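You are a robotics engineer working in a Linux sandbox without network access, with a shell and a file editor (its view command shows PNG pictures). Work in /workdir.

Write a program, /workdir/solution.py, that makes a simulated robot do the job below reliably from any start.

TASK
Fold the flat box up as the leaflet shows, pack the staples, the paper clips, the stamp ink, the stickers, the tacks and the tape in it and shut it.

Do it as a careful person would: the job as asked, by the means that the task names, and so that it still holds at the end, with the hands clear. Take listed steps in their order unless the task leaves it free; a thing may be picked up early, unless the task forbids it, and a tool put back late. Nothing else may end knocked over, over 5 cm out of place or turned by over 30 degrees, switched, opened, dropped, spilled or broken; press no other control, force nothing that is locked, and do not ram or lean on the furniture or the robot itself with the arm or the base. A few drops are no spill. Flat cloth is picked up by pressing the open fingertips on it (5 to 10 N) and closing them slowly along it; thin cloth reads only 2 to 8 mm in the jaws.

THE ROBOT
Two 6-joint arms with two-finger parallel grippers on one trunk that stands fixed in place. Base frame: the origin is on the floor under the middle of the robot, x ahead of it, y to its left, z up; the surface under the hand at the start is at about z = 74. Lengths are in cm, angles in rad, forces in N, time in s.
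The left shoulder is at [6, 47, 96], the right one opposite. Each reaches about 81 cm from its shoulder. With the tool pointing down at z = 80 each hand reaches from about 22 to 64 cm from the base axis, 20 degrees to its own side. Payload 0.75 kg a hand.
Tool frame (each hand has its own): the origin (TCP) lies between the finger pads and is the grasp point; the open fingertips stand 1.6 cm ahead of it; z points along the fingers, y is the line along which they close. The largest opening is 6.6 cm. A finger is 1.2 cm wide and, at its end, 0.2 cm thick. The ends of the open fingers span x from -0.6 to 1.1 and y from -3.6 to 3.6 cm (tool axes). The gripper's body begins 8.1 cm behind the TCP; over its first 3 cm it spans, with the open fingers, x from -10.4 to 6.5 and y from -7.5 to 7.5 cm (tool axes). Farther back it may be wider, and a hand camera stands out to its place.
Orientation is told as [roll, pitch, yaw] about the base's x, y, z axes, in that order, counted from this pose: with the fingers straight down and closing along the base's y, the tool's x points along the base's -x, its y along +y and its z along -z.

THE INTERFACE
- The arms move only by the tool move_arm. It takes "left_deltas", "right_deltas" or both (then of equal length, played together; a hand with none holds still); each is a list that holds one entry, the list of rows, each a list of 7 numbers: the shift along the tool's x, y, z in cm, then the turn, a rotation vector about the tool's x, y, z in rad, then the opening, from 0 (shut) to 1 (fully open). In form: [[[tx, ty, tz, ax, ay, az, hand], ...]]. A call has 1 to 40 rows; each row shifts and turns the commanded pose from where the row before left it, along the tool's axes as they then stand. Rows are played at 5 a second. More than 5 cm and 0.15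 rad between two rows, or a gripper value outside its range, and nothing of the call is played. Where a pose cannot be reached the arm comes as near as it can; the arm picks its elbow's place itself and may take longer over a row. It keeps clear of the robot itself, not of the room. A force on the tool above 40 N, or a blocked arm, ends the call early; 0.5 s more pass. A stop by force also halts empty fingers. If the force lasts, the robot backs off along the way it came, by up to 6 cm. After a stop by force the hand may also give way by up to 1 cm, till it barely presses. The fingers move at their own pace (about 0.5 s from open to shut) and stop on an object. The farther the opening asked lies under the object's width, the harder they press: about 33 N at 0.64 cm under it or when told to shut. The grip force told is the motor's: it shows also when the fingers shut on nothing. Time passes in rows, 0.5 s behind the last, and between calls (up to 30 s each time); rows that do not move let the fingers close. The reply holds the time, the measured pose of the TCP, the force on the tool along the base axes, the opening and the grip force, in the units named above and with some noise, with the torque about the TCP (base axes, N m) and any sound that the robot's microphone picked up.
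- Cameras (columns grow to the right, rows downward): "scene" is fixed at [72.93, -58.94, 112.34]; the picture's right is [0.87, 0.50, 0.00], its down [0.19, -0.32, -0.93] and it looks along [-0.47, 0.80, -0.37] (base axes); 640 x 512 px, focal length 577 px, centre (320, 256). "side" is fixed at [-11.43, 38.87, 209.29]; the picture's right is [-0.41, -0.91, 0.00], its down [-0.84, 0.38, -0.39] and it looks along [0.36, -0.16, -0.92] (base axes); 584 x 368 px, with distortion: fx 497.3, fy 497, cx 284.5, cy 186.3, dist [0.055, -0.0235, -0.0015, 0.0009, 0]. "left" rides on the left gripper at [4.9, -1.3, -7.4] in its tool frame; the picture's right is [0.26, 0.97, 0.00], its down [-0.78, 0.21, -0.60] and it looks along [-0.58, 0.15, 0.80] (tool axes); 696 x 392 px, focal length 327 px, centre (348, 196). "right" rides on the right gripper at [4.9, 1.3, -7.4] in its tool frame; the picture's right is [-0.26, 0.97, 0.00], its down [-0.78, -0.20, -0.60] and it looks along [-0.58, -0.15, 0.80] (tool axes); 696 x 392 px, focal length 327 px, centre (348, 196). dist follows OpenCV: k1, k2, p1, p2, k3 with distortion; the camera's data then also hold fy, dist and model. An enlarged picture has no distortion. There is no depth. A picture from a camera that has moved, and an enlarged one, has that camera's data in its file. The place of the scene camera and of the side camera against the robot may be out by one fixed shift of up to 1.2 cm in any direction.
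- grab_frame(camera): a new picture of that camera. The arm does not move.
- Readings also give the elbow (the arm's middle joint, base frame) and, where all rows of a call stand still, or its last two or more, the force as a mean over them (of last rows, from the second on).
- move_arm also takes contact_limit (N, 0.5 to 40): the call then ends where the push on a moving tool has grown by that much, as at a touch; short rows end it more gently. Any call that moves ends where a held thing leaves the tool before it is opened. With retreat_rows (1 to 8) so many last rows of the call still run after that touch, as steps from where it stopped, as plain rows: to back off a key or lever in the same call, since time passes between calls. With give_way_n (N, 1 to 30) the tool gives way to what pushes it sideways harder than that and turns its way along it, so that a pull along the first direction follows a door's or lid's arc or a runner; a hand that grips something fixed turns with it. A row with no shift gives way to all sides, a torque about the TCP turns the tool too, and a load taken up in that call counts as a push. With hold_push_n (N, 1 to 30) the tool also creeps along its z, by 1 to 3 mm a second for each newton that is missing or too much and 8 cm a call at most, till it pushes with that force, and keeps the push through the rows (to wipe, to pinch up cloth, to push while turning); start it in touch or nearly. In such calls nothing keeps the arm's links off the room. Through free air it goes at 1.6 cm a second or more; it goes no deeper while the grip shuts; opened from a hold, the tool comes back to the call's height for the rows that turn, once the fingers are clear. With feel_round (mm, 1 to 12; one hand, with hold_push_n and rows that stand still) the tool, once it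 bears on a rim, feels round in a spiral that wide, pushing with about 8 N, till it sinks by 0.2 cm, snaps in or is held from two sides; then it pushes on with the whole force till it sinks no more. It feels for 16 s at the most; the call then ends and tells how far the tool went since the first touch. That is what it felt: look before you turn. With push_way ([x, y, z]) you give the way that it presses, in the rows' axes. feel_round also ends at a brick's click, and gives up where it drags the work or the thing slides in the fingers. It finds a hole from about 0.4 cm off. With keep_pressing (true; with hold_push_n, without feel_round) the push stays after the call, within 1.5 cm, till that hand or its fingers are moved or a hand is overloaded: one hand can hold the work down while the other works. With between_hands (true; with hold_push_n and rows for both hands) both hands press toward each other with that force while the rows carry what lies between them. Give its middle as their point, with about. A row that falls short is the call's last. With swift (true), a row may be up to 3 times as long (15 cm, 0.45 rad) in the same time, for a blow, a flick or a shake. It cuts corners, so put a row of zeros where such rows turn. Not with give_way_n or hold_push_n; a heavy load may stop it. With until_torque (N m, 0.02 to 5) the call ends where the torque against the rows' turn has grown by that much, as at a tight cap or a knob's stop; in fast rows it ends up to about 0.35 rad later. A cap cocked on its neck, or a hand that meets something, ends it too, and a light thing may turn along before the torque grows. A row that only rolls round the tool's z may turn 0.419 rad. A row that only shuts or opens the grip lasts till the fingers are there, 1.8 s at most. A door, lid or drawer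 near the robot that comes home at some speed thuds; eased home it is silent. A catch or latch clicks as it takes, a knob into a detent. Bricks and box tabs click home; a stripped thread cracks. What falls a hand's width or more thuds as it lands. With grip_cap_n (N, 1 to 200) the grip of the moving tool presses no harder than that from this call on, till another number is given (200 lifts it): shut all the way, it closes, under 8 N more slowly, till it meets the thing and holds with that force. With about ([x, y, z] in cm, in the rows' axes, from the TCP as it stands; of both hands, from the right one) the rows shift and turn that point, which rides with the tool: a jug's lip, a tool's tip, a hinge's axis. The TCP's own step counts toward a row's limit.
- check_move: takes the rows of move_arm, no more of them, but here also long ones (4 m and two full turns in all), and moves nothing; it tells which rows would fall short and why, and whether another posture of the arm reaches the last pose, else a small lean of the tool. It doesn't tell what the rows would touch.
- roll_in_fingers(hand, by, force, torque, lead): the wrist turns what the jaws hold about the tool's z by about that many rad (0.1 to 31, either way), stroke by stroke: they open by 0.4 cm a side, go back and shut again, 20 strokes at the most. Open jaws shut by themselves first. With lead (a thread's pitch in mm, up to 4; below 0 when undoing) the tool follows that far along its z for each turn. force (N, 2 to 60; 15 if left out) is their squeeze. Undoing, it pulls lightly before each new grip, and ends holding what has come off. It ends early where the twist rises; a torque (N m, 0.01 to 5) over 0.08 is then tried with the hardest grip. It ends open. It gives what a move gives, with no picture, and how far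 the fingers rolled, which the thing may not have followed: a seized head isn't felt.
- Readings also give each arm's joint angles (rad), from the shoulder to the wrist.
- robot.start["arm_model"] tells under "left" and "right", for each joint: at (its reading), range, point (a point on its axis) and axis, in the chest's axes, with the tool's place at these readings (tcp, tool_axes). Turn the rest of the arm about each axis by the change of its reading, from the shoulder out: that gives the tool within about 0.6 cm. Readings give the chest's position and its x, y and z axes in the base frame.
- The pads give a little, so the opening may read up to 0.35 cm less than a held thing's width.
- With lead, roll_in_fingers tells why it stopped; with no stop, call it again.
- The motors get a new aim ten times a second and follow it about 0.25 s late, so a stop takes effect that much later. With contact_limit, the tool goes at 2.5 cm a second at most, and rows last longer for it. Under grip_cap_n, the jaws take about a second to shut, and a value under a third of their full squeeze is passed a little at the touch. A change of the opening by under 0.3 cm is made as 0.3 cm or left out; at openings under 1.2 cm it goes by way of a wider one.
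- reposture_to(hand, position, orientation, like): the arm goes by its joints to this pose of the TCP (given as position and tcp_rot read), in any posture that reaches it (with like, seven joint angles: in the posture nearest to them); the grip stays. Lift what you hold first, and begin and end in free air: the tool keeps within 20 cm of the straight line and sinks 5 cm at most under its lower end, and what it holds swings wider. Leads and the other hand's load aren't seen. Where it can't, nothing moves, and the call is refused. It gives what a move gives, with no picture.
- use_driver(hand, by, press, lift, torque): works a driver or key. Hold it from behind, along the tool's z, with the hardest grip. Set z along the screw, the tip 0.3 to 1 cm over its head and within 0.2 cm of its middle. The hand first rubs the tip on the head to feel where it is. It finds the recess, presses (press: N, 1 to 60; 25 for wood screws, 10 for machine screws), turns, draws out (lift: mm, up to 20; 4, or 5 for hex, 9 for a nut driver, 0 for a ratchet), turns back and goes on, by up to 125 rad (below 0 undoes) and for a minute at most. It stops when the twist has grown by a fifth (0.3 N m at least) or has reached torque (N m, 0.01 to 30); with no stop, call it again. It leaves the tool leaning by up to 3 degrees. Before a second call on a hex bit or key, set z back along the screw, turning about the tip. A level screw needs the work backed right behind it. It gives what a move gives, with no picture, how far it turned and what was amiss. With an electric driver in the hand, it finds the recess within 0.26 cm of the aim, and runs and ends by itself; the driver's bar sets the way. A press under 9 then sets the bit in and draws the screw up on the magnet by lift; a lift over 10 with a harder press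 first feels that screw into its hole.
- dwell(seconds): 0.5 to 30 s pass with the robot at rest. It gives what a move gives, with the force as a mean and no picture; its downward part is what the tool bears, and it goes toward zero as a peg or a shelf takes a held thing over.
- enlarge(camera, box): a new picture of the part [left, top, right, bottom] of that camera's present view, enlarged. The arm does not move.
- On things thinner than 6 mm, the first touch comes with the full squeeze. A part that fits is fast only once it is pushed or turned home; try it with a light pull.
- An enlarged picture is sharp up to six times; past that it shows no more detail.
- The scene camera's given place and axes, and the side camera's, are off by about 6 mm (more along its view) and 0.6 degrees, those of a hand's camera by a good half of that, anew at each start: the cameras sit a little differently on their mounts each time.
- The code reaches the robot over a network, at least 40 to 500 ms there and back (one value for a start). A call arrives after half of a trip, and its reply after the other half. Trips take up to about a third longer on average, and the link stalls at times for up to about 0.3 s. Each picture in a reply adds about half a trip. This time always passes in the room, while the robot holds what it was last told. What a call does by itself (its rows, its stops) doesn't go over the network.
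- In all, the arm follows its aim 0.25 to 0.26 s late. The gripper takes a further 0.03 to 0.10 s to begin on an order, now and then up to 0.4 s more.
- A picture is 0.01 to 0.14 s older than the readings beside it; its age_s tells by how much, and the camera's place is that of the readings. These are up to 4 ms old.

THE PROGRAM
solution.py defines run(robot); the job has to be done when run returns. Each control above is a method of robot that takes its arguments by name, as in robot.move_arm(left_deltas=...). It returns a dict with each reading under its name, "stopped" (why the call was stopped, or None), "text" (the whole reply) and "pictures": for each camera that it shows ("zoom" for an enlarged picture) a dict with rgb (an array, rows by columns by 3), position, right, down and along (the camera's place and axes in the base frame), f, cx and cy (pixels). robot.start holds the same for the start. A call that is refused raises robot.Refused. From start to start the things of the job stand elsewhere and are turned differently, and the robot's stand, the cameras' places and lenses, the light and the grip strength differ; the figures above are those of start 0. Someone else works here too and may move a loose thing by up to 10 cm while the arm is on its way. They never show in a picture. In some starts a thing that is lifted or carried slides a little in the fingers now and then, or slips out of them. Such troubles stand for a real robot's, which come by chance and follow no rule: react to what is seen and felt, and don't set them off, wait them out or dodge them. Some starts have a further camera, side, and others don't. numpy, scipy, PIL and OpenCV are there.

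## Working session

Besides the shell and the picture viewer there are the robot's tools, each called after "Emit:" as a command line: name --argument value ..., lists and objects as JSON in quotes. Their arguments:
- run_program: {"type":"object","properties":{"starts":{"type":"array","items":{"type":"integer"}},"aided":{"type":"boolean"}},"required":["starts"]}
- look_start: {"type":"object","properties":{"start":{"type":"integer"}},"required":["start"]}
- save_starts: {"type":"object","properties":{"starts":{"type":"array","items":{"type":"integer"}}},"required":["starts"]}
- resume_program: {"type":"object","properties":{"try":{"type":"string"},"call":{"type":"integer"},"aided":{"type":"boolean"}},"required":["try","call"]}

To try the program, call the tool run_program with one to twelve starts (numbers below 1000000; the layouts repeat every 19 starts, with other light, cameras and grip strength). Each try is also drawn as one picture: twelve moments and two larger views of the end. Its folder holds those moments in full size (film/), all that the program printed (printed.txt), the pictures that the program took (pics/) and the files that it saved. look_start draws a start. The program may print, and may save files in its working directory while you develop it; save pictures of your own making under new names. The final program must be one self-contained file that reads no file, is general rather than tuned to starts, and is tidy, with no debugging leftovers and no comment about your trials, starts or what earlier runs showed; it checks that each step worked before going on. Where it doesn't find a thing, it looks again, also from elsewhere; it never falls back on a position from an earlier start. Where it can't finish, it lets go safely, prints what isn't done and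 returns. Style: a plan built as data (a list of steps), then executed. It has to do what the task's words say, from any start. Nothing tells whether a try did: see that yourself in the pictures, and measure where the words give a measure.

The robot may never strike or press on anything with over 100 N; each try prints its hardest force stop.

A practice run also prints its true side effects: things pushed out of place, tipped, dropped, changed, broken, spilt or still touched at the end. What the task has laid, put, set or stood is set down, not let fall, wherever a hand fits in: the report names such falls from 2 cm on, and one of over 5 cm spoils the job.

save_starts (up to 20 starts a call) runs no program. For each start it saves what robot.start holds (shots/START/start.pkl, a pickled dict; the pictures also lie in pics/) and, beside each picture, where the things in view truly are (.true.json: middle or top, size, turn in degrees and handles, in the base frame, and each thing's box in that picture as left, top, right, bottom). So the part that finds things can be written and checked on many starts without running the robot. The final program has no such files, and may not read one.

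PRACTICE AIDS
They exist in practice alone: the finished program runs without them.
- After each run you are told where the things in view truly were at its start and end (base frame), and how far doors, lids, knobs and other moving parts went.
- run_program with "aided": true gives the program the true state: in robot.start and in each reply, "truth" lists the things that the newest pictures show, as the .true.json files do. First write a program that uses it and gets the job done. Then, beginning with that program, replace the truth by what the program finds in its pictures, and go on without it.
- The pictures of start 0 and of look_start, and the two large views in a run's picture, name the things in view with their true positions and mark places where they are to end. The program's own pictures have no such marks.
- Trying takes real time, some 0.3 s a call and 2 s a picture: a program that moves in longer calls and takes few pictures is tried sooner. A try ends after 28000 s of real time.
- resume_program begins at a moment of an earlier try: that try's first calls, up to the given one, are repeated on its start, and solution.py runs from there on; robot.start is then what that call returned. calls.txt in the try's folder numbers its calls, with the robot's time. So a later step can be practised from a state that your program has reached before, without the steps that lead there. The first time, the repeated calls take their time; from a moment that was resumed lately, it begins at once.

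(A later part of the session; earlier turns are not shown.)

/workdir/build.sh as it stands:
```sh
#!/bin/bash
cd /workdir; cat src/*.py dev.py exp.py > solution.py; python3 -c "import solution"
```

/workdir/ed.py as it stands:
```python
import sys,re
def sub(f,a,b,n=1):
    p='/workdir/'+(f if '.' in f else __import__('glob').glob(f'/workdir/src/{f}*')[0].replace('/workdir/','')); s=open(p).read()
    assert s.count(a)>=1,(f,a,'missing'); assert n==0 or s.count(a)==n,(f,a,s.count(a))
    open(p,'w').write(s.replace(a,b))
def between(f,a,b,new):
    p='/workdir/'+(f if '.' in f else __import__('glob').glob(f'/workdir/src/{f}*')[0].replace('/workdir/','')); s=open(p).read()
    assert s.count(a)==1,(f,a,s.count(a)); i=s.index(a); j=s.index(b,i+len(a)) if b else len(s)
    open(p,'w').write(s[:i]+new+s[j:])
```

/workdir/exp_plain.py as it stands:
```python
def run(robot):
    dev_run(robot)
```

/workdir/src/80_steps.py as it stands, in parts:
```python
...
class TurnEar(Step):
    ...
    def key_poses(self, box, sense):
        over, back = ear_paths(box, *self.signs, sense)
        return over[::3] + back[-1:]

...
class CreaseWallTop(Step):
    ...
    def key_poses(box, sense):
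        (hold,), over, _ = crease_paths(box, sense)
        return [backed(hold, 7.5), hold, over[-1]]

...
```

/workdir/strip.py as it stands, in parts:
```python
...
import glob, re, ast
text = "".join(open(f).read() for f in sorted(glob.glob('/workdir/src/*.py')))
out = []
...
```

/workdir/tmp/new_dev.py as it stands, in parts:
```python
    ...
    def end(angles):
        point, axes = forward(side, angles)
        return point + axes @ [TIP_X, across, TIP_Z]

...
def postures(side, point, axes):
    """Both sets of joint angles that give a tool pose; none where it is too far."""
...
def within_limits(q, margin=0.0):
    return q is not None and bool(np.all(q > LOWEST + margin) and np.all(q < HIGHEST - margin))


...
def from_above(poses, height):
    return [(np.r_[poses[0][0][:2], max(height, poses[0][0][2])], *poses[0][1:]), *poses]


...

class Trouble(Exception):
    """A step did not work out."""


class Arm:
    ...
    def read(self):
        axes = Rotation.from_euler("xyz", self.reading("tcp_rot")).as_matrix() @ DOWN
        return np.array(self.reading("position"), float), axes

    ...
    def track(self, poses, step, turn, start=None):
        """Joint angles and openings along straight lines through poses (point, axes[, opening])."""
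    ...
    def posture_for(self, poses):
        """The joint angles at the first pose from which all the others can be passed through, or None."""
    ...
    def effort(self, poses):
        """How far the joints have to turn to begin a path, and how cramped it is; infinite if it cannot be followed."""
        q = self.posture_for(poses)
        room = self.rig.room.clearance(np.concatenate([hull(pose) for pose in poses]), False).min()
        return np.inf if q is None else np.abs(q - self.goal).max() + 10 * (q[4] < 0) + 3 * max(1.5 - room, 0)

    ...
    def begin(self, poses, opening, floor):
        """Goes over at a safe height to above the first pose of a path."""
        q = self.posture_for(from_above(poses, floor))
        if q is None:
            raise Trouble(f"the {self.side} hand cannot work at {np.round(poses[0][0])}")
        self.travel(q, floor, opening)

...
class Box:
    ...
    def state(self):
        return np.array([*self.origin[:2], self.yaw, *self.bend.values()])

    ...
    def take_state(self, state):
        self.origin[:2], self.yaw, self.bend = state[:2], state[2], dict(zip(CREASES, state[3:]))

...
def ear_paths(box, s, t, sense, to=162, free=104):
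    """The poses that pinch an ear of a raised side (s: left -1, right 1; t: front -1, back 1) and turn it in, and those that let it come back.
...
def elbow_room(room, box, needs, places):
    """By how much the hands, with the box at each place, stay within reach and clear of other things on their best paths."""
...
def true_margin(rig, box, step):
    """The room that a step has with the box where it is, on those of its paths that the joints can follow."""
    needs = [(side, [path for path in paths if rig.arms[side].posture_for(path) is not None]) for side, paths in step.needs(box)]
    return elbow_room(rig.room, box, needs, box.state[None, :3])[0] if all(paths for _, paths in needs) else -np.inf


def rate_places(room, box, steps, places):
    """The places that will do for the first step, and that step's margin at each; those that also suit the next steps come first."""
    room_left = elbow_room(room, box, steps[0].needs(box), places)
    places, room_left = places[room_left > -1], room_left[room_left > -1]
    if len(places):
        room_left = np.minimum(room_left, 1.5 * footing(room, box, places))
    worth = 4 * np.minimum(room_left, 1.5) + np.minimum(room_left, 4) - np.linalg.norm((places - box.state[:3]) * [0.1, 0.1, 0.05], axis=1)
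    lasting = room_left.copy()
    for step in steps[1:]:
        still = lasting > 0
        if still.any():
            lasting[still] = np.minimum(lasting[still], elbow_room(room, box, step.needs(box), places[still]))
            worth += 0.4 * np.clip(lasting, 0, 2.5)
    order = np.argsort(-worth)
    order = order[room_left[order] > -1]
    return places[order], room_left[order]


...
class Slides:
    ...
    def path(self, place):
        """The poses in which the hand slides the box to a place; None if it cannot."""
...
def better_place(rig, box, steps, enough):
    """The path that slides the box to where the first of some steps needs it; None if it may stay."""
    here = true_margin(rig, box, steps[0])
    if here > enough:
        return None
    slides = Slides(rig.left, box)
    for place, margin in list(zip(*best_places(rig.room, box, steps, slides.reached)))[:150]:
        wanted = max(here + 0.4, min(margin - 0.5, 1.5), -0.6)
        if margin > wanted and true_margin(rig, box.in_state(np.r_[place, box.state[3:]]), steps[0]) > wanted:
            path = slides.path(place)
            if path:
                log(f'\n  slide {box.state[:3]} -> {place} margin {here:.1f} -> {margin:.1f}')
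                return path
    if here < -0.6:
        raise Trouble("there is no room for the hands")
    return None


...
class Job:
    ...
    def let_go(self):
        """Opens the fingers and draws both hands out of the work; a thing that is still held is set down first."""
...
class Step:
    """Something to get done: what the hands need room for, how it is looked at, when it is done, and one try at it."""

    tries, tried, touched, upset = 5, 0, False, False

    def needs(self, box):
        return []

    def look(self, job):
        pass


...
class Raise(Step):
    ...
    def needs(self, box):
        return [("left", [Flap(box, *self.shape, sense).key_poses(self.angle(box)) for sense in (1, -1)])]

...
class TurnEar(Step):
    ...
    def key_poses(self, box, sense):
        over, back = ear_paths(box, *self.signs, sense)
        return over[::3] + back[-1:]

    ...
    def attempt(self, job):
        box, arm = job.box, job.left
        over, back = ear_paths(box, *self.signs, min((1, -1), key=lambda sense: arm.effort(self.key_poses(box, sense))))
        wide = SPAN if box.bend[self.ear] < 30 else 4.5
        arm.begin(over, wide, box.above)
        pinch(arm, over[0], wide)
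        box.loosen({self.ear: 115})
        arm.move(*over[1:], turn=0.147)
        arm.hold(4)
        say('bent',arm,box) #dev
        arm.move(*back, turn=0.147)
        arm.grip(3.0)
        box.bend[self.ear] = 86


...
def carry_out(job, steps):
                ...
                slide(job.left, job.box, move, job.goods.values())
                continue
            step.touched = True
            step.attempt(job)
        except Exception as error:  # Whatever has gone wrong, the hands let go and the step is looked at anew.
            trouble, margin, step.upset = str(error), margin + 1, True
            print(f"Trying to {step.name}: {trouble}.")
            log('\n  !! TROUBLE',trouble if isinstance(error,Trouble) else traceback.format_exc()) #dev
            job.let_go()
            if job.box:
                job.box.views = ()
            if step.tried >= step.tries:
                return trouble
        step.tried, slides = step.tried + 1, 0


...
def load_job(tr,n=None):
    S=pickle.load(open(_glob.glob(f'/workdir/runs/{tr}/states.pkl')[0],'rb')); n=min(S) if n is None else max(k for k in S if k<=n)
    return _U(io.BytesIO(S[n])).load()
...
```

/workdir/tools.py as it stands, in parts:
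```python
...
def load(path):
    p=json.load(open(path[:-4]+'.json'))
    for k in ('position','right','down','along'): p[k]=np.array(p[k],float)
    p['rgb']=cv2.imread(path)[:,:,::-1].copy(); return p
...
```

```bash
cd /workdir && grep -h -A14 "^def ear_paths" src/60*.py; grep -h -A26 "    def track" src/20*.py; cd tmp && cat > c6.py <<'E'
from c1 import *
job,plan,i,_,_=N.load_job('133_start212',266); box=job.box; rig=job.rig; step=plan[i]; arm=rig.left
box.take_state(np.r_[[43.3,57.3,-34],box.state[3:]])
for sense in (1,-1):
    over,back=N.ear_paths(box,*step.signs,sense); P=N.from_above(over,box.above); print(sense,len(over),arm.posture_for(P) is not None, arm.posture_for(P+back) is not None)
    for q in N.postures('left',*P[0][:2]):
        for nm,PP in (('full',P),('key',step.key_poses(box,sense))):
            try: path=np.array(arm.track(PP,4,0.2,q)[0]); print('  ',nm,path.min(0),path.max(0),all(N.within_limits(p,0.09) for p in path))
            except N.Trouble as e: print('  ',nm,e)
print(N.LOW if hasattr(N,'LOW') else '', N.HIGH if hasattr(N,'HIGH') else '')
E
python3 c6.py; grep -h -A4 "^def within_limits" ../src/*.py; grep -h -A3 "def needs" ../src/80_steps.py | grep -v "^--\|def \|^$"
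```

```text
def ear_paths(box, s, t, sense, to=162, free=104):
    """The poses that pinch an ear of a raised side (s: left -1, right 1; t: front -1, back 1) and turn it in, and those that let it come back.
    It is let go before it is square: the box may have turned with it, and the hand would then unbend it."""
    hand = "left" if s < 0 else "right"
    begin, side = box.bend[f"{hand} {'front' if t < 0 else 'back'} ear"], np.clip(box.bend[f"{hand} side"], 78, 92)
    begin = max(begin, 0.45 * begin)
    turning = [on_ear(box, s, t, sense, a, 80) for a in begin + (to - begin) * np.linspace(0, 1, 29)[1:] ** 0.6]
    back = [on_ear(box, s, t, sense, a, 80) for a in np.linspace(to, free, 7)[1:]]
    return [on_ear(box, s, t, sense, begin, side), *turning], [*back, on_ear(box, s, t, sense, free, 92)]


def on_ear(box, s, t, sense, angle, side):
    tilt = rot(Y, s * (90 - side))
    point = [s * 10.15, 0, CARD / 2] + tilt @ [-s * 4.6 * sin(angle), t * (8.25 + 4.6 * cos(angle)), 3.55]
    return (*box.place(by_tip(point, tilt @ rot(Z, s * t * angle) @ frame(-Z, sense * X))), 0)
    def track(self, poses, step, turn, start=None):
        """Joint angles and openings along straight lines through poses (point, axes[, opening])."""
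        q, opening = self.goal if start is None else start, self.opening
        point, axes = forward(self.side, q)
        path, openings = [], []
        for pose in poses:
            wide = pose[2] if len(pose) > 2 else opening
            shift, twist = pose[0] - point, turn_of(axes.T @ pose[1])
            parts = int(max(np.linalg.norm(shift) / step, np.linalg.norm(twist) / turn) - 1e-6) + 1
            share = 0.0
            while share < 1 - 1e-6:
                before = q
                for stride in min(1 / parts, 1 - share) * np.array([1, 0.5, 0.25, 0.1]):
                    q = eased_posture(self.side, point + (share + stride) * shift, axes @ spin((share + stride) * twist), before)
                    if q is None or abs(q[3] - before[3]) < 0.22:
                        break
                share += stride
                if not within_limits(q) or np.abs(q - before).max() > 1.2:
                    raise Trouble(f"the {self.side} hand cannot reach {np.round(pose[0])}")
                path.append(q)
                openings.append(opening + share * (wide - opening))
            point, axes, opening = pose[0], pose[1], wide
        return path, openings

    def play(self, path, openings, **options):
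        self.squeeze = options.pop("grip_cap_n", self.squeeze)
        self.rig.play({self: self.aims(path, openings)}, grip_cap_n=self.squeeze, **options)
1 29 True True
   full [-0.54 -0.17  2.35  0.13  0.38 -2.76] [-0.3   0.22  2.65  0.39  0.64 -0.15] True
   key [-0.53 -0.07  2.28 -0.04  0.4  -2.76] [-0.23  0.26  2.65  0.35  0.63 -0.2 ] True
   full [-0.54 -0.17  2.35 -3.01 -0.64  0.38] [-0.3   0.22  2.65 -2.75 -0.38  2.99] False
   key the left hand cannot reach [35. 54. 79.]
-1 29 False False
   full [-0.53 -0.15  2.38  0.14  0.39  0.36] [-0.33  0.2   2.63  0.39  0.64  2.99] False
   key [-0.52 -0.05  2.3  -0.04  0.41  0.36] [-0.24  0.24  2.63  0.36  0.62  2.94] True
   full [-0.53 -0.15  2.38 -3.01 -0.64 -2.78] [-0.33  0.2   2.63 -2.75 -0.39 -0.15] False
   key the left hand cannot reach [34. 55. 79.]
 
def within_limits(q, margin=0.0):
    return q is not None and bool(np.all(q > LOWEST + margin) and np.all(q < HIGHEST - margin))


def leeway(side, points, axes):
        return []
        return [("left", [Flap(box, *self.shape, sense).key_poses(self.angle(box)) for sense in (1, -1)])]
        return [("left", [self.key_poses(box, sense) for sense in (1, -1)])]
        return [("left", [[on_floor(box, 0, 3.5, -X)]]), ("right", [path[1::4] for path in self.lifts(box)])]
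        return [("left", [self.key_poses(box, sense) for sense in (1, -1)])]
        return [("left", [[on_floor(box, 0, 3.5, -X)]]), ("right", [roll_path(box)[::5]]), ("left", [wipe_path(box)[1::4]])]
        return [("left", [[astride_front(box, u, -8.35, 0.8, 3, lean) for u, lean in SEATS[:3]]])]
        slot = box.at(*GOODS[self.good][2], CARD)
        return [("left", [from_above([grasp(slot, box.yaw + turn, 0, 5)], box.above) for turn in (0, 180)])]
        ways = [self.scoops(box), self.lifts(box)] if self.flat(box) else [self.scoops(box)]
        return [("right", self.holds(box)), *[("left", [path[::2] for path in paths]) for paths in ways]]
        return StandLid().needs(box) if self.fallen(box) else [("left", [path[::2] for path in self.overs(box)]), ("right", self.tucks(box))]
```

```bash
cd /workdir && grep -h -A3 "^class Trouble" src/*.py && cat > e_.py <<'E'
from ed import *
import glob,re
f=[p for p in glob.glob('/workdir/src/*.py') if 'class Trouble' in open(p).read()][0]; s=open(f).read()
m=re.search(r'class Trouble\(Exception\):\n.*\n',s)
open(f,'w').write(s[:m.end()]+'''

class OutOfReach(Trouble):
    """A hand cannot follow a path with the box where it stands."""
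'''+s[m.end():])
sub('20','raise Trouble(f"the {self.side} hand cannot work at','raise OutOfReach(f"the {self.side} hand cannot work at')
sub('80','''    tries, tried, touched, upset = 5, 0, False, False

''','''    tries, tried, touched, upset = 5, 0, False, False
    barred = np.zeros((0, 3))  # The places (x, y, yaw) of the box at which a hand could not begin this step.

    def bars(self, places):
        return np.all(np.abs(places[:, None] - self.barred) < [1.5, 1.5, 5], 2).any(1)

''')
sub('80','return over[::3] + back[-1:]','return [*over[::3], over[-1], back[-1]]')
sub('80','''        over, back = ear_paths(box, *self.signs, min((1, -1), key=lambda sense: arm.effort(self.key_poses(box, sense))))
''','''        over, back = min((ear_paths(box, *self.signs, sense) for sense in (1, -1)), key=lambda way: arm.effort(way[0] + way[1][-1:]))
''')
sub('75','''    room_left = elbow_room(room, box, steps[0].needs(box), places)
''','''    room_left = np.where(steps[0].bars(places), -np.inf, elbow_room(room, box, steps[0].needs(box), places))
''')
sub('75','''    here = true_margin(rig, box, steps[0])
    if here > enough:
''','''    here, barred = true_margin(rig, box, steps[0]), steps[0].bars(box.state[None, :3])[0]
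    if here > enough and not barred:
''')
sub('75','wanted = max(here + 0.4, min(margin - 0.5, 1.5), -0.6)','wanted = max(-1 if barred else here + 0.4, min(margin - 0.5, 1.5), -0.6)')
sub('90','''            job.let_go()
            if job.box:
                job.box.views = ()
''','''            job.let_go()
            if job.box:
                job.box.views = ()
                if isinstance(error, OutOfReach):
                    step.barred = np.r_[step.barred, [job.box.state[:3]]]
''')
E
python3 e_.py && cp exp_plain.py exp.py && ./build.sh && cp solution.py tmp/new_dev.py && cp solution_131.py solution.py && cd tmp && cat > c7.py <<'E'
from c1 import *
N.log=lambda *a,**k:print(*a)
job,plan,i,_,_=N.load_job('133_start212',266); box=job.box; rig=job.rig; step=plan[i]; arm=rig.left
def ok():
    over,back=min((N.ear_paths(box,*step.signs,s) for s in (1,-1)),key=lambda w:arm.effort(w[0]+w[1][-1:]))
    return arm.posture_for(N.from_above(over,box.above)) is not None, round(N.elbow_room(job.room,box,[('left',[over])],box.state[None,:3])[0],1)
for st in ([41.48,52.08,-33.73],[43.3,57.3,-34]):
    box.take_state(np.r_[st,box.state[3:]]); print(st,N.true_margin(rig,box,step),ok()); t=time.time(); N.better_place(rig,box,plan[i:],0.8); print(time.time()-t)
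for k in range(4):
    step.barred=np.r_[step.barred,[box.state[:3]]]; L=[]; N.log=lambda *a,**k:L.append(a[0]); p=N.better_place(rig,box,plan[i:],0.8); print(L)
    if p: box.take_state(np.r_[np.array(L[0].split('-> [')[1].split(']')[0].split(),float),box.state[3:]]); print(ok())
# the choice of sense, old against new
N.log=lambda *a,**k:None; d=n=0
for run in glob.glob('/workdir/runs/130_*')+glob.glob('/workdir/runs/133_*'):
    run=os.path.basename(run); S=sorted(pickle.load(open(f'/workdir/runs/{run}/states.pkl','rb')))
    for a,b in zip(S,S[1:]):
        j0,plan,i,_,_=N.load_job(run,a)
        if not isinstance(plan[i],N.TurnEar): continue
        job=N.load_job(run,b)[0]; box=job.box; step=plan[i]; box.bend[step.ear]=j0.box.bend[step.ear]; arm=job.left
        W={s:N.ear_paths(box,*step.signs,s) for s in (1,-1)}
        o=min(W,key=lambda s:arm.effort(W[s][0][::3]+W[s][1][-1:])); w=min(W,key=lambda s:arm.effort(W[s][0]+W[s][1][-1:])); n+=1
        if o!=w: print(run,step.ear,[round(arm.effort(W[s][0][::3]+W[s][1][-1:]),1) for s in W],[round(arm.effort(W[s][0]+W[s][1][-1:]),1) for s in W])
print(n)
E
timeout 200 python3 c7.py
```

```text
class Trouble(Exception):
    """A step did not work out."""


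[41.48, 52.08, -33.73] -1.1008676932905388 (True, np.float64(-1.1))

  slide [ 41.48  52.08 -33.73] -> [ 42.98  56.08 -22.73] margin -1.1 -> 1.9
1.2479443550109863
[43.3, 57.3, -34] 0.37119868921220345 (True, np.float64(0.4))

  slide [ 43.3  57.3 -34. ] -> [ 43.55  57.3  -39.  ] margin 0.4 -> 1.9
1.232015609741211
['\n  slide [ 43.3  57.3 -34. ] -> [ 43.05  56.3  -24.  ] margin 0.4 -> 1.7']
(True, np.float64(1.4))
['\n  slide [ 43.05  56.3  -24.  ] -> [40.3 61.3 -2. ] margin 1.4 -> 1.9']
(True, np.float64(1.8))
['\n  slide [40.3 61.3 -2. ] -> [39.8 63.3  0. ] margin 1.8 -> 1.7']
(True, np.float64(1.7))
['\n  slide [39.8 63.3  0. ] -> [39.8 59.3  1. ] margin 1.7 -> 1.7']
(True, np.float64(2.0))
64
```

```bash
cd /workdir && python3 strip.py && python3 -c "import solution" && cp solution.py solution_134.py && diff solution_131.py solution.py | grep -c '^[<>]' && grep -n "#" solution.py | grep -v "# -----" | cut -c1-190 | tail -25
```

```text
unused local tip_jacobian q
unused local tip_jacobian end
unused local postures s
unused local postures pitch
unused local hull half
unused local travel middle
unused local play row
unused local slopes points
unused local gaps blank
unused local gaps own
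unused local heights own
unused local votes points
unused local inspect loose
unused local lift_path wall
unused local lift_path radius
unused local lift_path begin
unused local crease_paths wall
unused local roll_path gap
unused local roll_path wall
unused local wipe_path box
unused local wipe_path u
unused local handing turn
unused local elbow_room margin
unused local best_places fine
unused local needs box
unused local look job
unused local done job
unused local needs box
unused local needs box
unused local lifts box
unused local needs box
unused local needs box
unused local needs slot
unused local spot view
unused local lifts box
unused local lifts sense
unused local scoops box
unused local scoops sense
unused local overs box
unused local overs sense
unused local tucks box
unused local tucks sense
undefined []
unused ['_', 'run', 'trace']
unused methods []
2421 lines; longest 172
116
423:                self.aim = self.aims([stop], [self.opening])[0][:2]  # The controller has lost its way where the wrist is straight.
581:        # 1 where a pixel shows card, -1 where it shows something pale, 0 where it is too dark or too gaudy to tell.
640:# The box's own axes: x across it (to its right side), y from the front wall to the lid, z up,
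641:# from the middle of its underside. Each panel: its parent, a point and the way of its crease, its outline.
689:    views = ()  # The pictures that have shown it so, since it was last touched.
690:    unclear = 0  # How many times in a row it has not been made out.
691:    creased = {}  # For each crease that has been worked on, the greatest angle at which it may now rest.
1139:                if arm.reading("contact_force")[2] < 4 and force > 15:  # The controller has let up, as it does when card leaves the jaws.
1143:            except Trouble:  # The stroke goes on more gently: drawn out half way, the hand would take the box along.
1246:# How far outside and inside the front wall the fingers are, and how high, as they wipe the inner wall down to it.
1248:SEATS = ((6, 12), (0, 14), (-5.6, 14), (0, 18))  # Where along the wall it is rocked, and by how much.
1372:# Length, width and height; the span of hues; the place in the box.
1388:    sure = False  # Whether the whole of it was in sight.
1676:    if box.bend["back wall"] > 8:  # The long side of the hand's body points away from the raised lid.
1814:    barred = np.zeros((0, 3))  # The places (x, y, yaw) of the box at which a hand could not begin this step.
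1929:    FLAPS = {  # A place on the crease, the way out, the width; the angle that is enough, and how far it is bent for that.
2148:    hidden = None  # The thing as it stood when the hand, about to take it, could not make it out; if it is still there, it is taken.
2152:        self.last_places, self.eyes = [], []  # Where it was last known to be, and from where it has been looked for in vain.
2295:    DOWN = ((70, (-7.0, 8.0)), (74, (-7.0, 6.9)), (78, (-7.4, 6.5)))  # The lid's angle, and where the flap is then held.
2403:        except Exception as error:  # Whatever has gone wrong, the hands let go and the step is looked at anew.
```

Emit:
run_program --starts '[304,305,306,307,308,309,311,313,316,318,319,321]'

```text
start 304: the program ran to its end; ended at 1783 s after 1011 calls; force stops 2, the hardest at 43 N; side effects: none; picture: runs/134_start304/film.png
truly, at the start (base frame, cm): flat box middle [36.0, 30.8, 74.1], turned -7.0 degrees; staples middle [36.6, -4.2, 75.3], turned -112.0 degrees; flat box inside top [36.0, 30.9, 74.3], turned -7.0 degrees; paper clips middle [32.8, -12.1, 75.4], turned -119.0 degrees; stamp ink middle [43.6, -7.5, 75.7], turned -113.0 degrees; stickers middle [39.9, -15.5, 75.3], turned -117.0 degrees; tacks middle [50.7, -10.9, 75.4], turned -110.0 degrees; tape middle [46.9, -18.8, 75.3], turned -118.0 degrees; grey goods tray middle [41.7, -11.5, 74.6], turned -115.0 degrees; flat box inner wall middle [33.8, 13.7, 74.1], turned to -0.0 degrees (shut 90.0, open 0.0); flat box wall top middle [34.1, 16.6, 74.1], turned to -0.0 degrees (shut 90.0, open 0.0); flat box front wall middle [34.5, 19.5, 74.1], turned to -0.0 degrees (shut 90.0, open 0.0); flat box left front ear middle [21.8, 21.2, 74.1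], turned to -0.0 degrees (shut 90.0, open 0.0); flat box right front ear middle [47.2, 18.0, 74.1], turned to -0.0 degrees (shut 90.0, open 0.0); flat box left side middle [23.2, 32.4, 74.1], turned to 0.0 degrees (shut 90.0, open 0.0); flat box right side middle [48.7, 29.1, 74.1], turned to 0.0 degrees (shut 90.0, open 0.0)
truly, at the end (base frame, cm): flat box middle [39.0, 18.3, 74.1], turned -1.0 degrees; staples middle [43.4, 15.4, 75.2], turned -1.0 degrees; flat box inside top [39.0, 18.5, 74.3], turned -1.0 degrees; paper clips middle [33.1, 16.0, 75.3], turned 178.0 degrees; stickers middle [44.4, 21.2, 75.2], turned -92.0 degrees; tacks middle [33.3, 21.7, 75.3], turned -2.0 degrees; tape middle [38.7, 16.2, 75.2], turned -86.0 degrees; flat box left back ear middle [32.0, 26.9, 76.8], turned to 89.5 degrees (shut 90.0, open 0.0); flat box back wall middle [39.2, 27.1, 76.8], turned to 87.7 degrees (shut 90.0, open 0.0); flat box lid middle [39.0, 19.0, 79.2], turned to 94.0 degrees (shut 90.0, open 0.0); flat box right back ear middle [46.4, 26.5, 76.8], turned to 89.5 degrees (shut 90.0, open 0.0); flat box left lid wing middle [29.6, 19.0, 77.1], turned to 97.5 degrees (shut 90.0, open 0.0); flat box left side middle [28.8, 18.6, 76.8], turned to 89.6 degrees (shut 90.0, open 0.0); grey goods tray middle [41.7, -11.5, 74.6], turned -115.0 degrees; flat box right lid wing middle [48.4, 18.5, 77.1], turned to 97.4 degrees (shut 90.0, open 0.0); flat box right side middle [49.2, 18.1, 76.8], turned to 89.6 degrees (shut 90.0, open 0.0)
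truly, parts that move: flat box inner wall turns from 90 (shut) to 0 (open) degrees: -0 at the start, -0 to 109.9 on the way, 99.6 at the end; flat box wall top turns from 90 (shut) to 0 (open) degrees: -0 at the start, -0.1 to 97.9 on the way, 79.5 at the end; flat box front wall turns from 90 (shut) to 0 (open) degrees: -0 at the start, -0.2 to 91.2 on the way, 89.6 at the end; flat box left front ear turns from 90 (shut) to 0 (open) degrees: -0 at the start, -42.5 to 157.6 on the way, 89.6 at the end; flat box right front ear turns from 90 (shut) to 0 (open) degrees: -0 at the start, -28.5 to 157.6 on the way, 89.6 at the end; flat box left side turns from 90 (shut) to 0 (open) degrees: 0 at the start, 0 to 150.4 on the way, 89.6 at the end; flat box right side turns from 90 (shut) to 0 (open) degrees: 0 at the start, 0 to 147.1 on the way, 89.6 at the end; flat box left back ear turns from 90 (shut) to 0 (open) degrees: 0 at the start, -42.5 to 156.9 on the way, 89.5 at the end
Done at 67 s: find the flat box.
Done at 83 s: find the leaflet and the tray.
Done at 162 s: feel how high the box lies.
Done at 185 s: feel how far the table goes.
Done at 298 s: raise the right side.
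Done at 457 s: raise the left side.
Done at 492 s: turn in the left front ear.
Done at 526 s: turn in the left back ear.
Done at 567 s: turn in the right back ear.
Done at 605 s: turn in the right front ear.
Done at 650 s: raise the inner wall.
Done at 705 s: raise the front wall.
Done at 754 s: crease the top of the front wall.
Done at 853 s: roll the inner wall over the ears.
Done at 853 s: click the inner wall's tabs home.
Done at 980 s: raise the left lid wing.
Done at 1086 s: raise the right lid wing.
Done at 1164 s: raise the lid flap.
Done at 1223 s: pack the staples.
Done at 1296 s: pack the paper clips.
Done at 1373 s: pack the stamp ink.
Done at 1450 s: pack the stickers.
Done at 1532 s: pack the tacks.
Done at 1607 s: pack the tape.
Done at 1614 s: raise the left lid wing.
Done at 1620 s: raise the right lid wing.
Done at 1692 s: stand the back wall up with the lid.
Done at 1779 s: shut the lid.
The box is folded, packed and shut.

start 305: the program ran to its end; ended at 1691 s after 928 calls; force stops 0; side effects: none; picture: runs/134_start305/film.png
truly, at the start (base frame, cm): flat box middle [38.9, 33.9, 74.1], turned -13.0 degrees; staples middle [49.3, -0.6, 75.3], turned 167.0 degrees; flat box inside top [39.0, 34.1, 74.3], turned -13.0 degrees; paper clips middle [40.8, 1.9, 75.4], turned 160.0 degrees; stamp ink middle [47.1, -8.0, 75.7], turned 166.0 degrees; stickers middle [38.6, -5.6, 75.3], turned 162.0 degrees; tacks middle [44.9, -15.5, 75.4], turned 169.0 degrees; tape middle [36.4, -13.0, 75.3], turned 161.0 degrees; flat box wall top middle [35.8, 20.0, 74.1], turned to -0.0 degrees (shut 90.0, open 0.0); flat box inner wall middle [35.2, 17.1, 74.1], turned to -0.0 degrees (shut 90.0, open 0.0); flat box front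 wall middle [36.5, 22.9, 74.1], turned to -0.0 degrees (shut 90.0, open 0.0); flat box right front ear middle [49.0, 20.2, 74.1], turned to -0.0 degrees (shut 90.0, open 0.0); flat box left front ear middle [24.0, 25.7, 74.1], turned to -0.0 degrees (shut 90.0, open 0.0); grey goods tray middle [42.8, -6.8, 74.6], turned 164.0 degrees; flat box right side middle [51.4, 31.1, 74.1], turned to 0.0 degrees (shut 90.0, open 0.0); flat box left side middle [26.4, 36.7, 74.1], turned to 0.0 degrees (shut 90.0, open 0.0)
truly, at the end (base frame, cm): flat box middle [39.2, 18.0, 74.1], turned -2.0 degrees; staples middle [44.6, 14.8, 75.2], turned 177.0 degrees; paper clips middle [33.6, 15.8, 75.3], turned 177.0 degrees; stamp ink middle [39.1, 21.5, 75.6], turned 177.0 degrees; stickers middle [45.0, 20.5, 75.2], turned 177.0 degrees; tacks middle [33.3, 21.3, 75.3], turned 177.0 degrees; tape middle [38.8, 16.0, 75.2], turned -175.0 degrees; flat box left back ear middle [32.2, 26.6, 76.8], turned to 89.5 degrees (shut 90.0, open 0.0); flat box back wall middle [39.5, 26.7, 76.8], turned to 87.8 degrees (shut 90.0, open 0.0); flat box lid middle [39.2, 18.7, 79.1], turned to 94.5 degrees (shut 90.0, open 0.0); flat box right back ear middle [46.7, 26.1, 76.8], turned to 89.5 degrees (shut 90.0, open 0.0); flat box left lid wing middle [29.8, 18.7, 77.1], turned to 96.7 degrees (shut 90.0, open 0.0); flat box left side middle [29.0, 18.3, 76.8], turned to 89.7 degrees (shut 90.0, open 0.0); flat box right lid wing middle [48.7, 18.1, 77.1], turned to 96.7 degrees (shut 90.0, open 0.0); flat box right side middle [49.3, 17.6, 76.8], turned to 89.8 degrees (shut 90.0, open 0.0); flat box wall top middle [38.9, 9.6, 79.5], turned to 79.5 degrees (shut 90.0, open 0.0)
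truly, parts that move: flat box wall top turns from 90 (shut) to 0 (open) degrees: -0 at the start, -0.1 to 97.1 on the way, 79.5 at the end; flat box inner wall turns from 90 (shut) to 0 (open) degrees: -0 at the start, -0 to 110 on the way, 99.6 at the end; flat box front wall turns from 90 (shut) to 0 (open) degrees: -0 at the start, -0.2 to 90.6 on the way, 89.6 at the end; flat box right front ear turns from 90 (shut) to 0 (open) degrees: -0 at the start, -71 to 157.8 on the way, 89.6 at the end; flat box left front ear turns from 90 (shut) to 0 (open) degrees: -0 at the start, -27.9 to 155.9 on the way, 89.6 at the end; flat box right side turns from 90 (shut) to 0 (open) degrees: 0 at the start, 0 to 158.1 on the way, 89.8 at the end; flat box left side turns from 90 (shut) to 0 (open) degrees: 0 at the start, 0 to 146.9 on the way, 89.7 at the end; flat box left back ear turns from 90 (shut) to 0 (open) degrees: 0 at the start, -27.9 to 156.8 on the way, 89.5 at the end
Done at 65 s: find the flat box.
Done at 82 s: find the leaflet and the tray.
Done at 147 s: feel how high the box lies.
Done at 172 s: feel how far the table goes.
Done at 292 s: raise the right side.
Done at 424 s: raise the left side.
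Done at 459 s: turn in the left front ear.
Done at 494 s: turn in the left back ear.
Done at 533 s: turn in the right back ear.
Done at 569 s: turn in the right front ear.
Done at 614 s: raise the inner wall.
Done at 675 s: raise the front wall.
Done at 708 s: crease the top of the front wall.
Done at 811 s: roll the inner wall over the ears.
Done at 811 s: click the inner wall's tabs home.
Done at 925 s: raise the left lid wing.
Done at 1040 s: raise the right lid wing.
Done at 1120 s: raise the lid flap.
Done at 1208 s: pack the staples.
Done at 1245 s: pack the paper clips.
Done at 1323 s: pack the stamp ink.
Done at 1364 s: pack the stickers.
Done at 1444 s: pack the tacks.
Done at 1524 s: pack the tape.
Done at 1530 s: raise the left lid wing.
Done at 1530 s: raise the right lid wing.
Done at 1603 s: stand the back wall up with the lid.
Done at 1687 s: shut the lid.
The box is folded, packed and shut.

start 306: the program ran to its end; ended at 1647 s after 1071 calls; force stops 0; side effects: none; picture: runs/134_start306/film.png
truly, at the start (base frame, cm): flat box middle [42.9, 16.9, 74.1], turned -11.0 degrees; staples middle [49.0, -31.4, 75.3], turned 63.0 degrees; flat box inside top [43.0, 17.1, 74.3], turned -11.0 degrees; paper clips middle [53.4, -23.8, 75.4], turned 56.0 degrees; stamp ink middle [42.3, -27.6, 75.7], turned 62.0 degrees; stickers middle [46.6, -19.9, 75.3], turned 58.0 degrees; tacks middle [35.5, -23.7, 75.4], turned 65.0 degrees; tape middle [39.9, -16.1, 75.3], turned 57.0 degrees; flat box left front ear middle [28.3, 8.2, 74.1], turned to -0.0 degrees (shut 90.0, open 0.0); grey goods tray middle [44.5, -23.7, 74.6], turned 60.0 degrees; flat box wall top middle [40.3, 2.8, 74.1], turned to -0.0 degrees (shut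 90.0, open 0.0); flat box front wall middle [40.9, 5.8, 74.1], turned to -0.0 degrees (shut 90.0, open 0.0); flat box inner wall middle [39.8, -0.1, 74.1], turned to -0.0 degrees (shut 90.0, open 0.0); flat box left side middle [30.3, 19.3, 74.1], turned to 0.0 degrees (shut 90.0, open 0.0); flat box left back ear middle [32.4, 30.3, 74.1], turned to 0.0 degrees (shut 90.0, open 0.0); flat box right front ear middle [53.5, 3.5, 74.1], turned to -0.0 degrees (shut 90.0, open 0.0)
truly, at the end (base frame, cm): flat box middle [38.9, 13.9, 74.1], turned -3.0 degrees; staples middle [44.1, 10.7, 75.2], turned 177.0 degrees; flat box inside top [38.9, 14.1, 74.3], turned -3.0 degrees; paper clips middle [33.2, 11.7, 75.3], turned 177.0 degrees; stamp ink middle [38.5, 17.3, 75.6], turned -3.0 degrees; stickers middle [44.8, 16.3, 75.2], turned 178.0 degrees; tacks middle [32.7, 17.3, 75.3], turned -2.0 degrees; tape middle [38.7, 11.6, 75.2], turned 98.0 degrees; grey goods tray middle [44.4, -23.7, 74.6], turned 60.0 degrees; flat box left back ear middle [32.1, 22.6, 76.8], turned to 89.5 degrees (shut 90.0, open 0.0); flat box back wall middle [39.3, 22.7, 76.8], turned to 87.7 degrees (shut 90.0, open 0.0); flat box right back ear middle [46.5, 21.9, 76.8], turned to 89.5 degrees (shut 90.0, open 0.0); flat box lid middle [38.9, 14.6, 79.2], turned to 94.1 degrees (shut 90.0, open 0.0); flat box left lid wing middle [29.4, 14.8, 77.1], turned to 96.2 degrees (shut 90.0, open 0.0); flat box left side middle [28.7, 14.4, 76.8], turned to 89.8 degrees (shut 90.0, open 0.0); flat box right lid wing middle [48.4, 13.9, 77.1], turned to 96.8 degrees (shut 90.0, open 0.0)
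truly, parts that move: flat box left front ear turns from 90 (shut) to 0 (open) degrees: -0 at the start, -39.7 to 159.4 on the way, 89.6 at the end; flat box wall top turns from 90 (shut) to 0 (open) degrees: -0 at the start, -0.1 to 97.3 on the way, 81.7 at the end; flat box front wall turns from 90 (shut) to 0 (open) degrees: -0 at the start, -0.2 to 91 on the way, 89.5 at the end; flat box inner wall turns from 90 (shut) to 0 (open) degrees: -0 at the start, -0 to 109.5 on the way, 97.6 at the end; flat box left side turns from 90 (shut) to 0 (open) degrees: 0 at the start, 0 to 149.7 on the way, 89.8 at the end; flat box left back ear turns from 90 (shut) to 0 (open) degrees: 0 at the start, -39.7 to 153.6 on the way, 89.5 at the end; flat box right front ear turns from 90 (shut) to 0 (open) degrees: -0 at the start, -60.6 to 154.3 on the way, 89.6 at the end; flat box left lid wing turns from 90 (shut) to 0 (open) degrees: 0 at the start, 0 to 163.2 on the way, 96.2 at the end
Done at 69 s: find the flat box.
Done at 82 s: find the leaflet and the tray.
Done at 147 s: feel how high the box lies.
Done at 167 s: feel how far the table goes.
Done at 283 s: raise the right side.
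Done at 394 s: raise the left side.
Done at 425 s: turn in the left front ear.
Done at 459 s: turn in the left back ear.
Done at 497 s: turn in the right back ear.
Done at 531 s: turn in the right front ear.
Done at 570 s: raise the inner wall.
Done at 619 s: raise the front wall.
Done at 679 s: crease the top of the front wall.
Done at 745 s: roll the inner wall over the ears.
Done at 745 s: click the inner wall's tabs home.
Done at 859 s: raise the left lid wing.
Done at 959 s: raise the right lid wing.
Done at 1037 s: raise the lid flap.
Done at 1105 s: pack the staples.
Trying to pack the paper clips: the left hand was stopped on its way.
Done at 1200 s: pack the paper clips.
Done at 1295 s: pack the stamp ink.
Done at 1366 s: pack the stickers.
Done at 1431 s: pack the tacks.
Done at 1494 s: pack the tape.
Done at 1500 s: raise the left lid wing.
Done at 1505 s: raise the right lid wing.
Done at 1570 s: stand the back wall up with the lid.
Done at 1643 s: shut the lid.
The box is folded, packed and shut.

start 307: the program ran to its end; ended at 1932 s after 1131 calls; force stops 1, the hardest at 40 N; side effects: none; picture: runs/134_start307/film.png
truly, at the start (base frame, cm): flat box middle [31.6, 20.8, 74.1], turned -1.0 degrees; staples middle [37.9, -10.6, 75.3], turned -121.0 degrees; flat box inside top [31.6, 20.9, 74.3], turned -1.0 degrees; paper clips middle [33.0, -17.9, 75.4], turned -128.0 degrees; stamp ink middle [44.4, -15.0, 75.7], turned -122.0 degrees; stickers middle [39.5, -22.2, 75.3], turned -126.0 degrees; tacks middle [50.9, -19.3, 75.4], turned -119.0 degrees; tape middle [45.9, -26.6, 75.3], turned -127.0 degrees; flat box wall top middle [31.4, 6.5, 74.1], turned to -0.0 degrees (shut 90.0, open 0.0); flat box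 front wall middle [31.5, 9.5, 74.1], turned to -0.0 degrees (shut 90.0, open 0.0); flat box inner wall middle [31.4, 3.5, 74.1], turned to -0.0 degrees (shut 90.0, open 0.0); flat box right front ear middle [44.3, 9.4, 74.1], turned to -0.0 degrees (shut 90.0, open 0.0); flat box left front ear middle [18.7, 9.7, 74.1], turned to -0.0 degrees (shut 90.0, open 0.0); flat box right side middle [44.4, 20.6, 74.1], turned to 0.0 degrees (shut 90.0, open 0.0); grey goods tray middle [41.9, -18.6, 74.6], turned -124.0 degrees; flat box left side middle [18.8, 20.9, 74.1], turned to 0.0 degrees (shut 90.0, open 0.0)
truly, at the end (base frame, cm): flat box middle [38.5, 11.5, 74.1], turned 12.0 degrees; staples middle [44.8, 9.9, 75.2], turned -168.0 degrees; flat box inside top [38.5, 11.7, 74.3], turned 12.0 degrees; paper clips middle [34.2, 8.0, 75.3], turned -168.0 degrees; stamp ink middle [38.2, 14.7, 75.6], turned -168.0 degrees; stickers middle [43.9, 15.1, 75.2], turned -78.0 degrees; tacks middle [32.4, 13.2, 75.3], turned 11.0 degrees; tape middle [39.2, 9.3, 75.2], turned -96.0 degrees; grey goods tray middle [41.9, -18.6, 74.6], turned -124.0 degrees; flat box back wall middle [36.7, 20.1, 76.8], turned to 87.8 degrees (shut 90.0, open 0.0); flat box left back ear middle [29.7, 18.2, 76.8], turned to 89.5 degrees (shut 90.0, open 0.0); flat box right back ear middle [43.9, 21.1, 76.8], turned to 89.5 degrees (shut 90.0, open 0.0); flat box lid middle [38.4, 12.2, 79.1], turned to 94.6 degrees (shut 90.0, open 0.0); flat box left lid wing middle [29.1, 10.0, 77.0], turned to 94.7 degrees (shut 90.0, open 0.0); flat box leaflet middle [62.7, 23.1, 87.3], turned -85.0 degrees; flat box right lid wing middle [47.8, 13.9, 77.0], turned to 92.1 degrees (shut 90.0,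 open 0.0)
truly, parts that move: flat box wall top turns from 90 (shut) to 0 (open) degrees: -0 at the start, -0.1 to 99.3 on the way, 80.3 at the end; flat box front wall turns from 90 (shut) to 0 (open) degrees: -0 at the start, -0.2 to 90.6 on the way, 89.6 at the end; flat box inner wall turns from 90 (shut) to 0 (open) degrees: -0 at the start, -0 to 109.9 on the way, 98.9 at the end; flat box right front ear turns from 90 (shut) to 0 (open) degrees: -0 at the start, -28.9 to 159.2 on the way, 89.6 at the end; flat box left front ear turns from 90 (shut) to 0 (open) degrees: -0 at the start, -67.1 to 159.4 on the way, 89.6 at the end; flat box right side turns from 90 (shut) to 0 (open) degrees: 0 at the start, 0 to 148.5 on the way, 90.1 at the end; flat box left side turns from 90 (shut) to 0 (open) degrees: 0 at the start, 0 to 156.8 on the way, 90 at the end; flat box back wall turns from 90 (shut) to 0 (open) degrees: -0 at the start, -0.8 to 90.5 on the way, 87.8 at the end
Done at 75 s: find the flat box.
Done at 90 s: find the leaflet and the tray.
Done at 162 s: feel how high the box lies.
Done at 184 s: feel how far the table goes.
Done at 387 s: raise the right side.
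Done at 516 s: raise the left side.
Done at 575 s: turn in the left front ear.
Done at 617 s: turn in the left back ear.
Done at 649 s: turn in the right back ear.
Done at 705 s: turn in the right front ear.
Done at 743 s: raise the inner wall.
Done at 799 s: raise the front wall.
Done at 833 s: crease the top of the front wall.
Done at 919 s: roll the inner wall over the ears.
Done at 919 s: click the inner wall's tabs home.
Done at 1058 s: raise the left lid wing.
Done at 1168 s: raise the right lid wing.
Done at 1274 s: raise the lid flap.
Done at 1355 s: pack the staples.
Done at 1430 s: pack the paper clips.
Done at 1524 s: pack the stamp ink.
Done at 1592 s: pack the stickers.
Done at 1673 s: pack the tacks.
Done at 1749 s: pack the tape.
Done at 1754 s: raise the left lid wing.
Done at 1760 s: raise the right lid wing.
Done at 1853 s: stand the back wall up with the lid.
Done at 1927 s: shut the lid.
The box is folded, packed and shut.

start 308: the program ran to its end; ended at 1777 s after 1111 calls; force stops 0; side effects: none; picture: runs/134_start308/film.png
truly, at the start (base frame, cm): flat box middle [30.3, 21.5, 74.1], turned 12.0 degrees; staples middle [45.8, -8.6, 75.3], turned 157.0 degrees; flat box inside top [30.3, 21.7, 74.3], turned 12.0 degrees; paper clips middle [37.9, -4.7, 75.4], turned 150.0 degrees; stamp ink middle [42.4, -15.6, 75.7], turned 156.0 degrees; stickers middle [34.5, -11.7, 75.3], turned 152.0 degrees; tacks middle [39.0, -22.6, 75.4], turned 159.0 degrees; tape middle [31.1, -18.7, 75.3], turned 151.0 degrees; grey goods tray middle [38.4, -13.7, 74.6], turned 154.0 degrees; flat box wall top middle [33.3, 7.5, 74.1], turned to -0.0 degrees (shut 90.0, open 0.0); flat box front wall middle [32.7, 10.4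, 74.1], turned to -0.0 degrees (shut 90.0, open 0.0); flat box inner wall middle [33.9, 4.6, 74.1], turned to -0.0 degrees (shut 90.0, open 0.0); flat box right front ear middle [45.2, 13.2, 74.1], turned to -0.0 degrees (shut 90.0, open 0.0); flat box left front ear middle [20.1, 7.8, 74.1], turned to -0.0 degrees (shut 90.0, open 0.0); flat box right side middle [42.8, 24.2, 74.1], turned to 0.0 degrees (shut 90.0, open 0.0); flat box left side middle [17.8, 18.8, 74.1], turned to 0.0 degrees (shut 90.0, open 0.0)
truly, at the end (base frame, cm): flat box middle [38.9, 12.7, 74.1], turned 7.0 degrees; staples middle [44.5, 10.6, 75.2], turned -172.0 degrees; paper clips middle [34.2, 9.7, 75.3], turned -172.0 degrees; stamp ink middle [38.8, 16.2, 75.6], turned -172.0 degrees; stickers middle [44.2, 16.0, 75.2], turned -172.0 degrees; tacks middle [33.2, 14.9, 75.3], turned -172.0 degrees; tape middle [39.5, 10.5, 75.2], turned 141.0 degrees; flat box back wall middle [37.8, 21.4, 76.8], turned to 87.8 degrees (shut 90.0, open 0.0); flat box left back ear middle [30.6, 20.0, 76.8], turned to 89.5 degrees (shut 90.0, open 0.0); flat box right back ear middle [44.9, 21.9, 76.8], turned to 89.5 degrees (shut 90.0, open 0.0); grey goods tray middle [38.4, -13.7, 74.6], turned 154.0 degrees; flat box lid middle [38.8, 13.4, 79.1], turned to 94.5 degrees (shut 90.0, open 0.0); flat box leaflet middle [63.9, 32.3, 87.3], turned -92.0 degrees; flat box left lid wing middle [29.4, 11.9, 77.1], turned to 96.2 degrees (shut 90.0, open 0.0); flat box left side middle [28.8, 11.4, 76.8], turned to 89.7 degrees (shut 90.0, open 0.0); flat box right lid wing middle [48.2, 14.4, 77.1], turned to 97.2 degrees (shut 90.0, open 0.0)
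truly, parts that move: flat box wall top turns from 90 (shut) to 0 (open) degrees: -0 at the start, -0.1 to 101.7 on the way, 80.9 at the end; flat box front wall turns from 90 (shut) to 0 (open) degrees: -0 at the start, -0.2 to 91.1 on the way, 89.5 at the end; flat box inner wall turns from 90 (shut) to 0 (open) degrees: -0 at the start, -0 to 110 on the way, 98.2 at the end; flat box right front ear turns from 90 (shut) to 0 (open) degrees: -0 at the start, -43.3 to 156.1 on the way, 89.6 at the end; flat box left front ear turns from 90 (shut) to 0 (open) degrees: -0 at the start, -69.5 to 157.5 on the way, 89.6 at the end; flat box right side turns from 90 (shut) to 0 (open) degrees: 0 at the start, 0 to 152.3 on the way, 90.4 at the end; flat box left side turns from 90 (shut) to 0 (open) degrees: 0 at the start, 0 to 158.4 on the way, 89.7 at the end; flat box back wall turns from 90 (shut) to 0 (open) degrees: -0 at the start, -0.6 to 90.5 on the way, 87.8 at the end
Done at 65 s: find the flat box.
Done at 80 s: find the leaflet and the tray.
Done at 146 s: feel how high the box lies.
Done at 167 s: feel how far the table goes.
Done at 315 s: raise the right side.
Done at 467 s: raise the left side.
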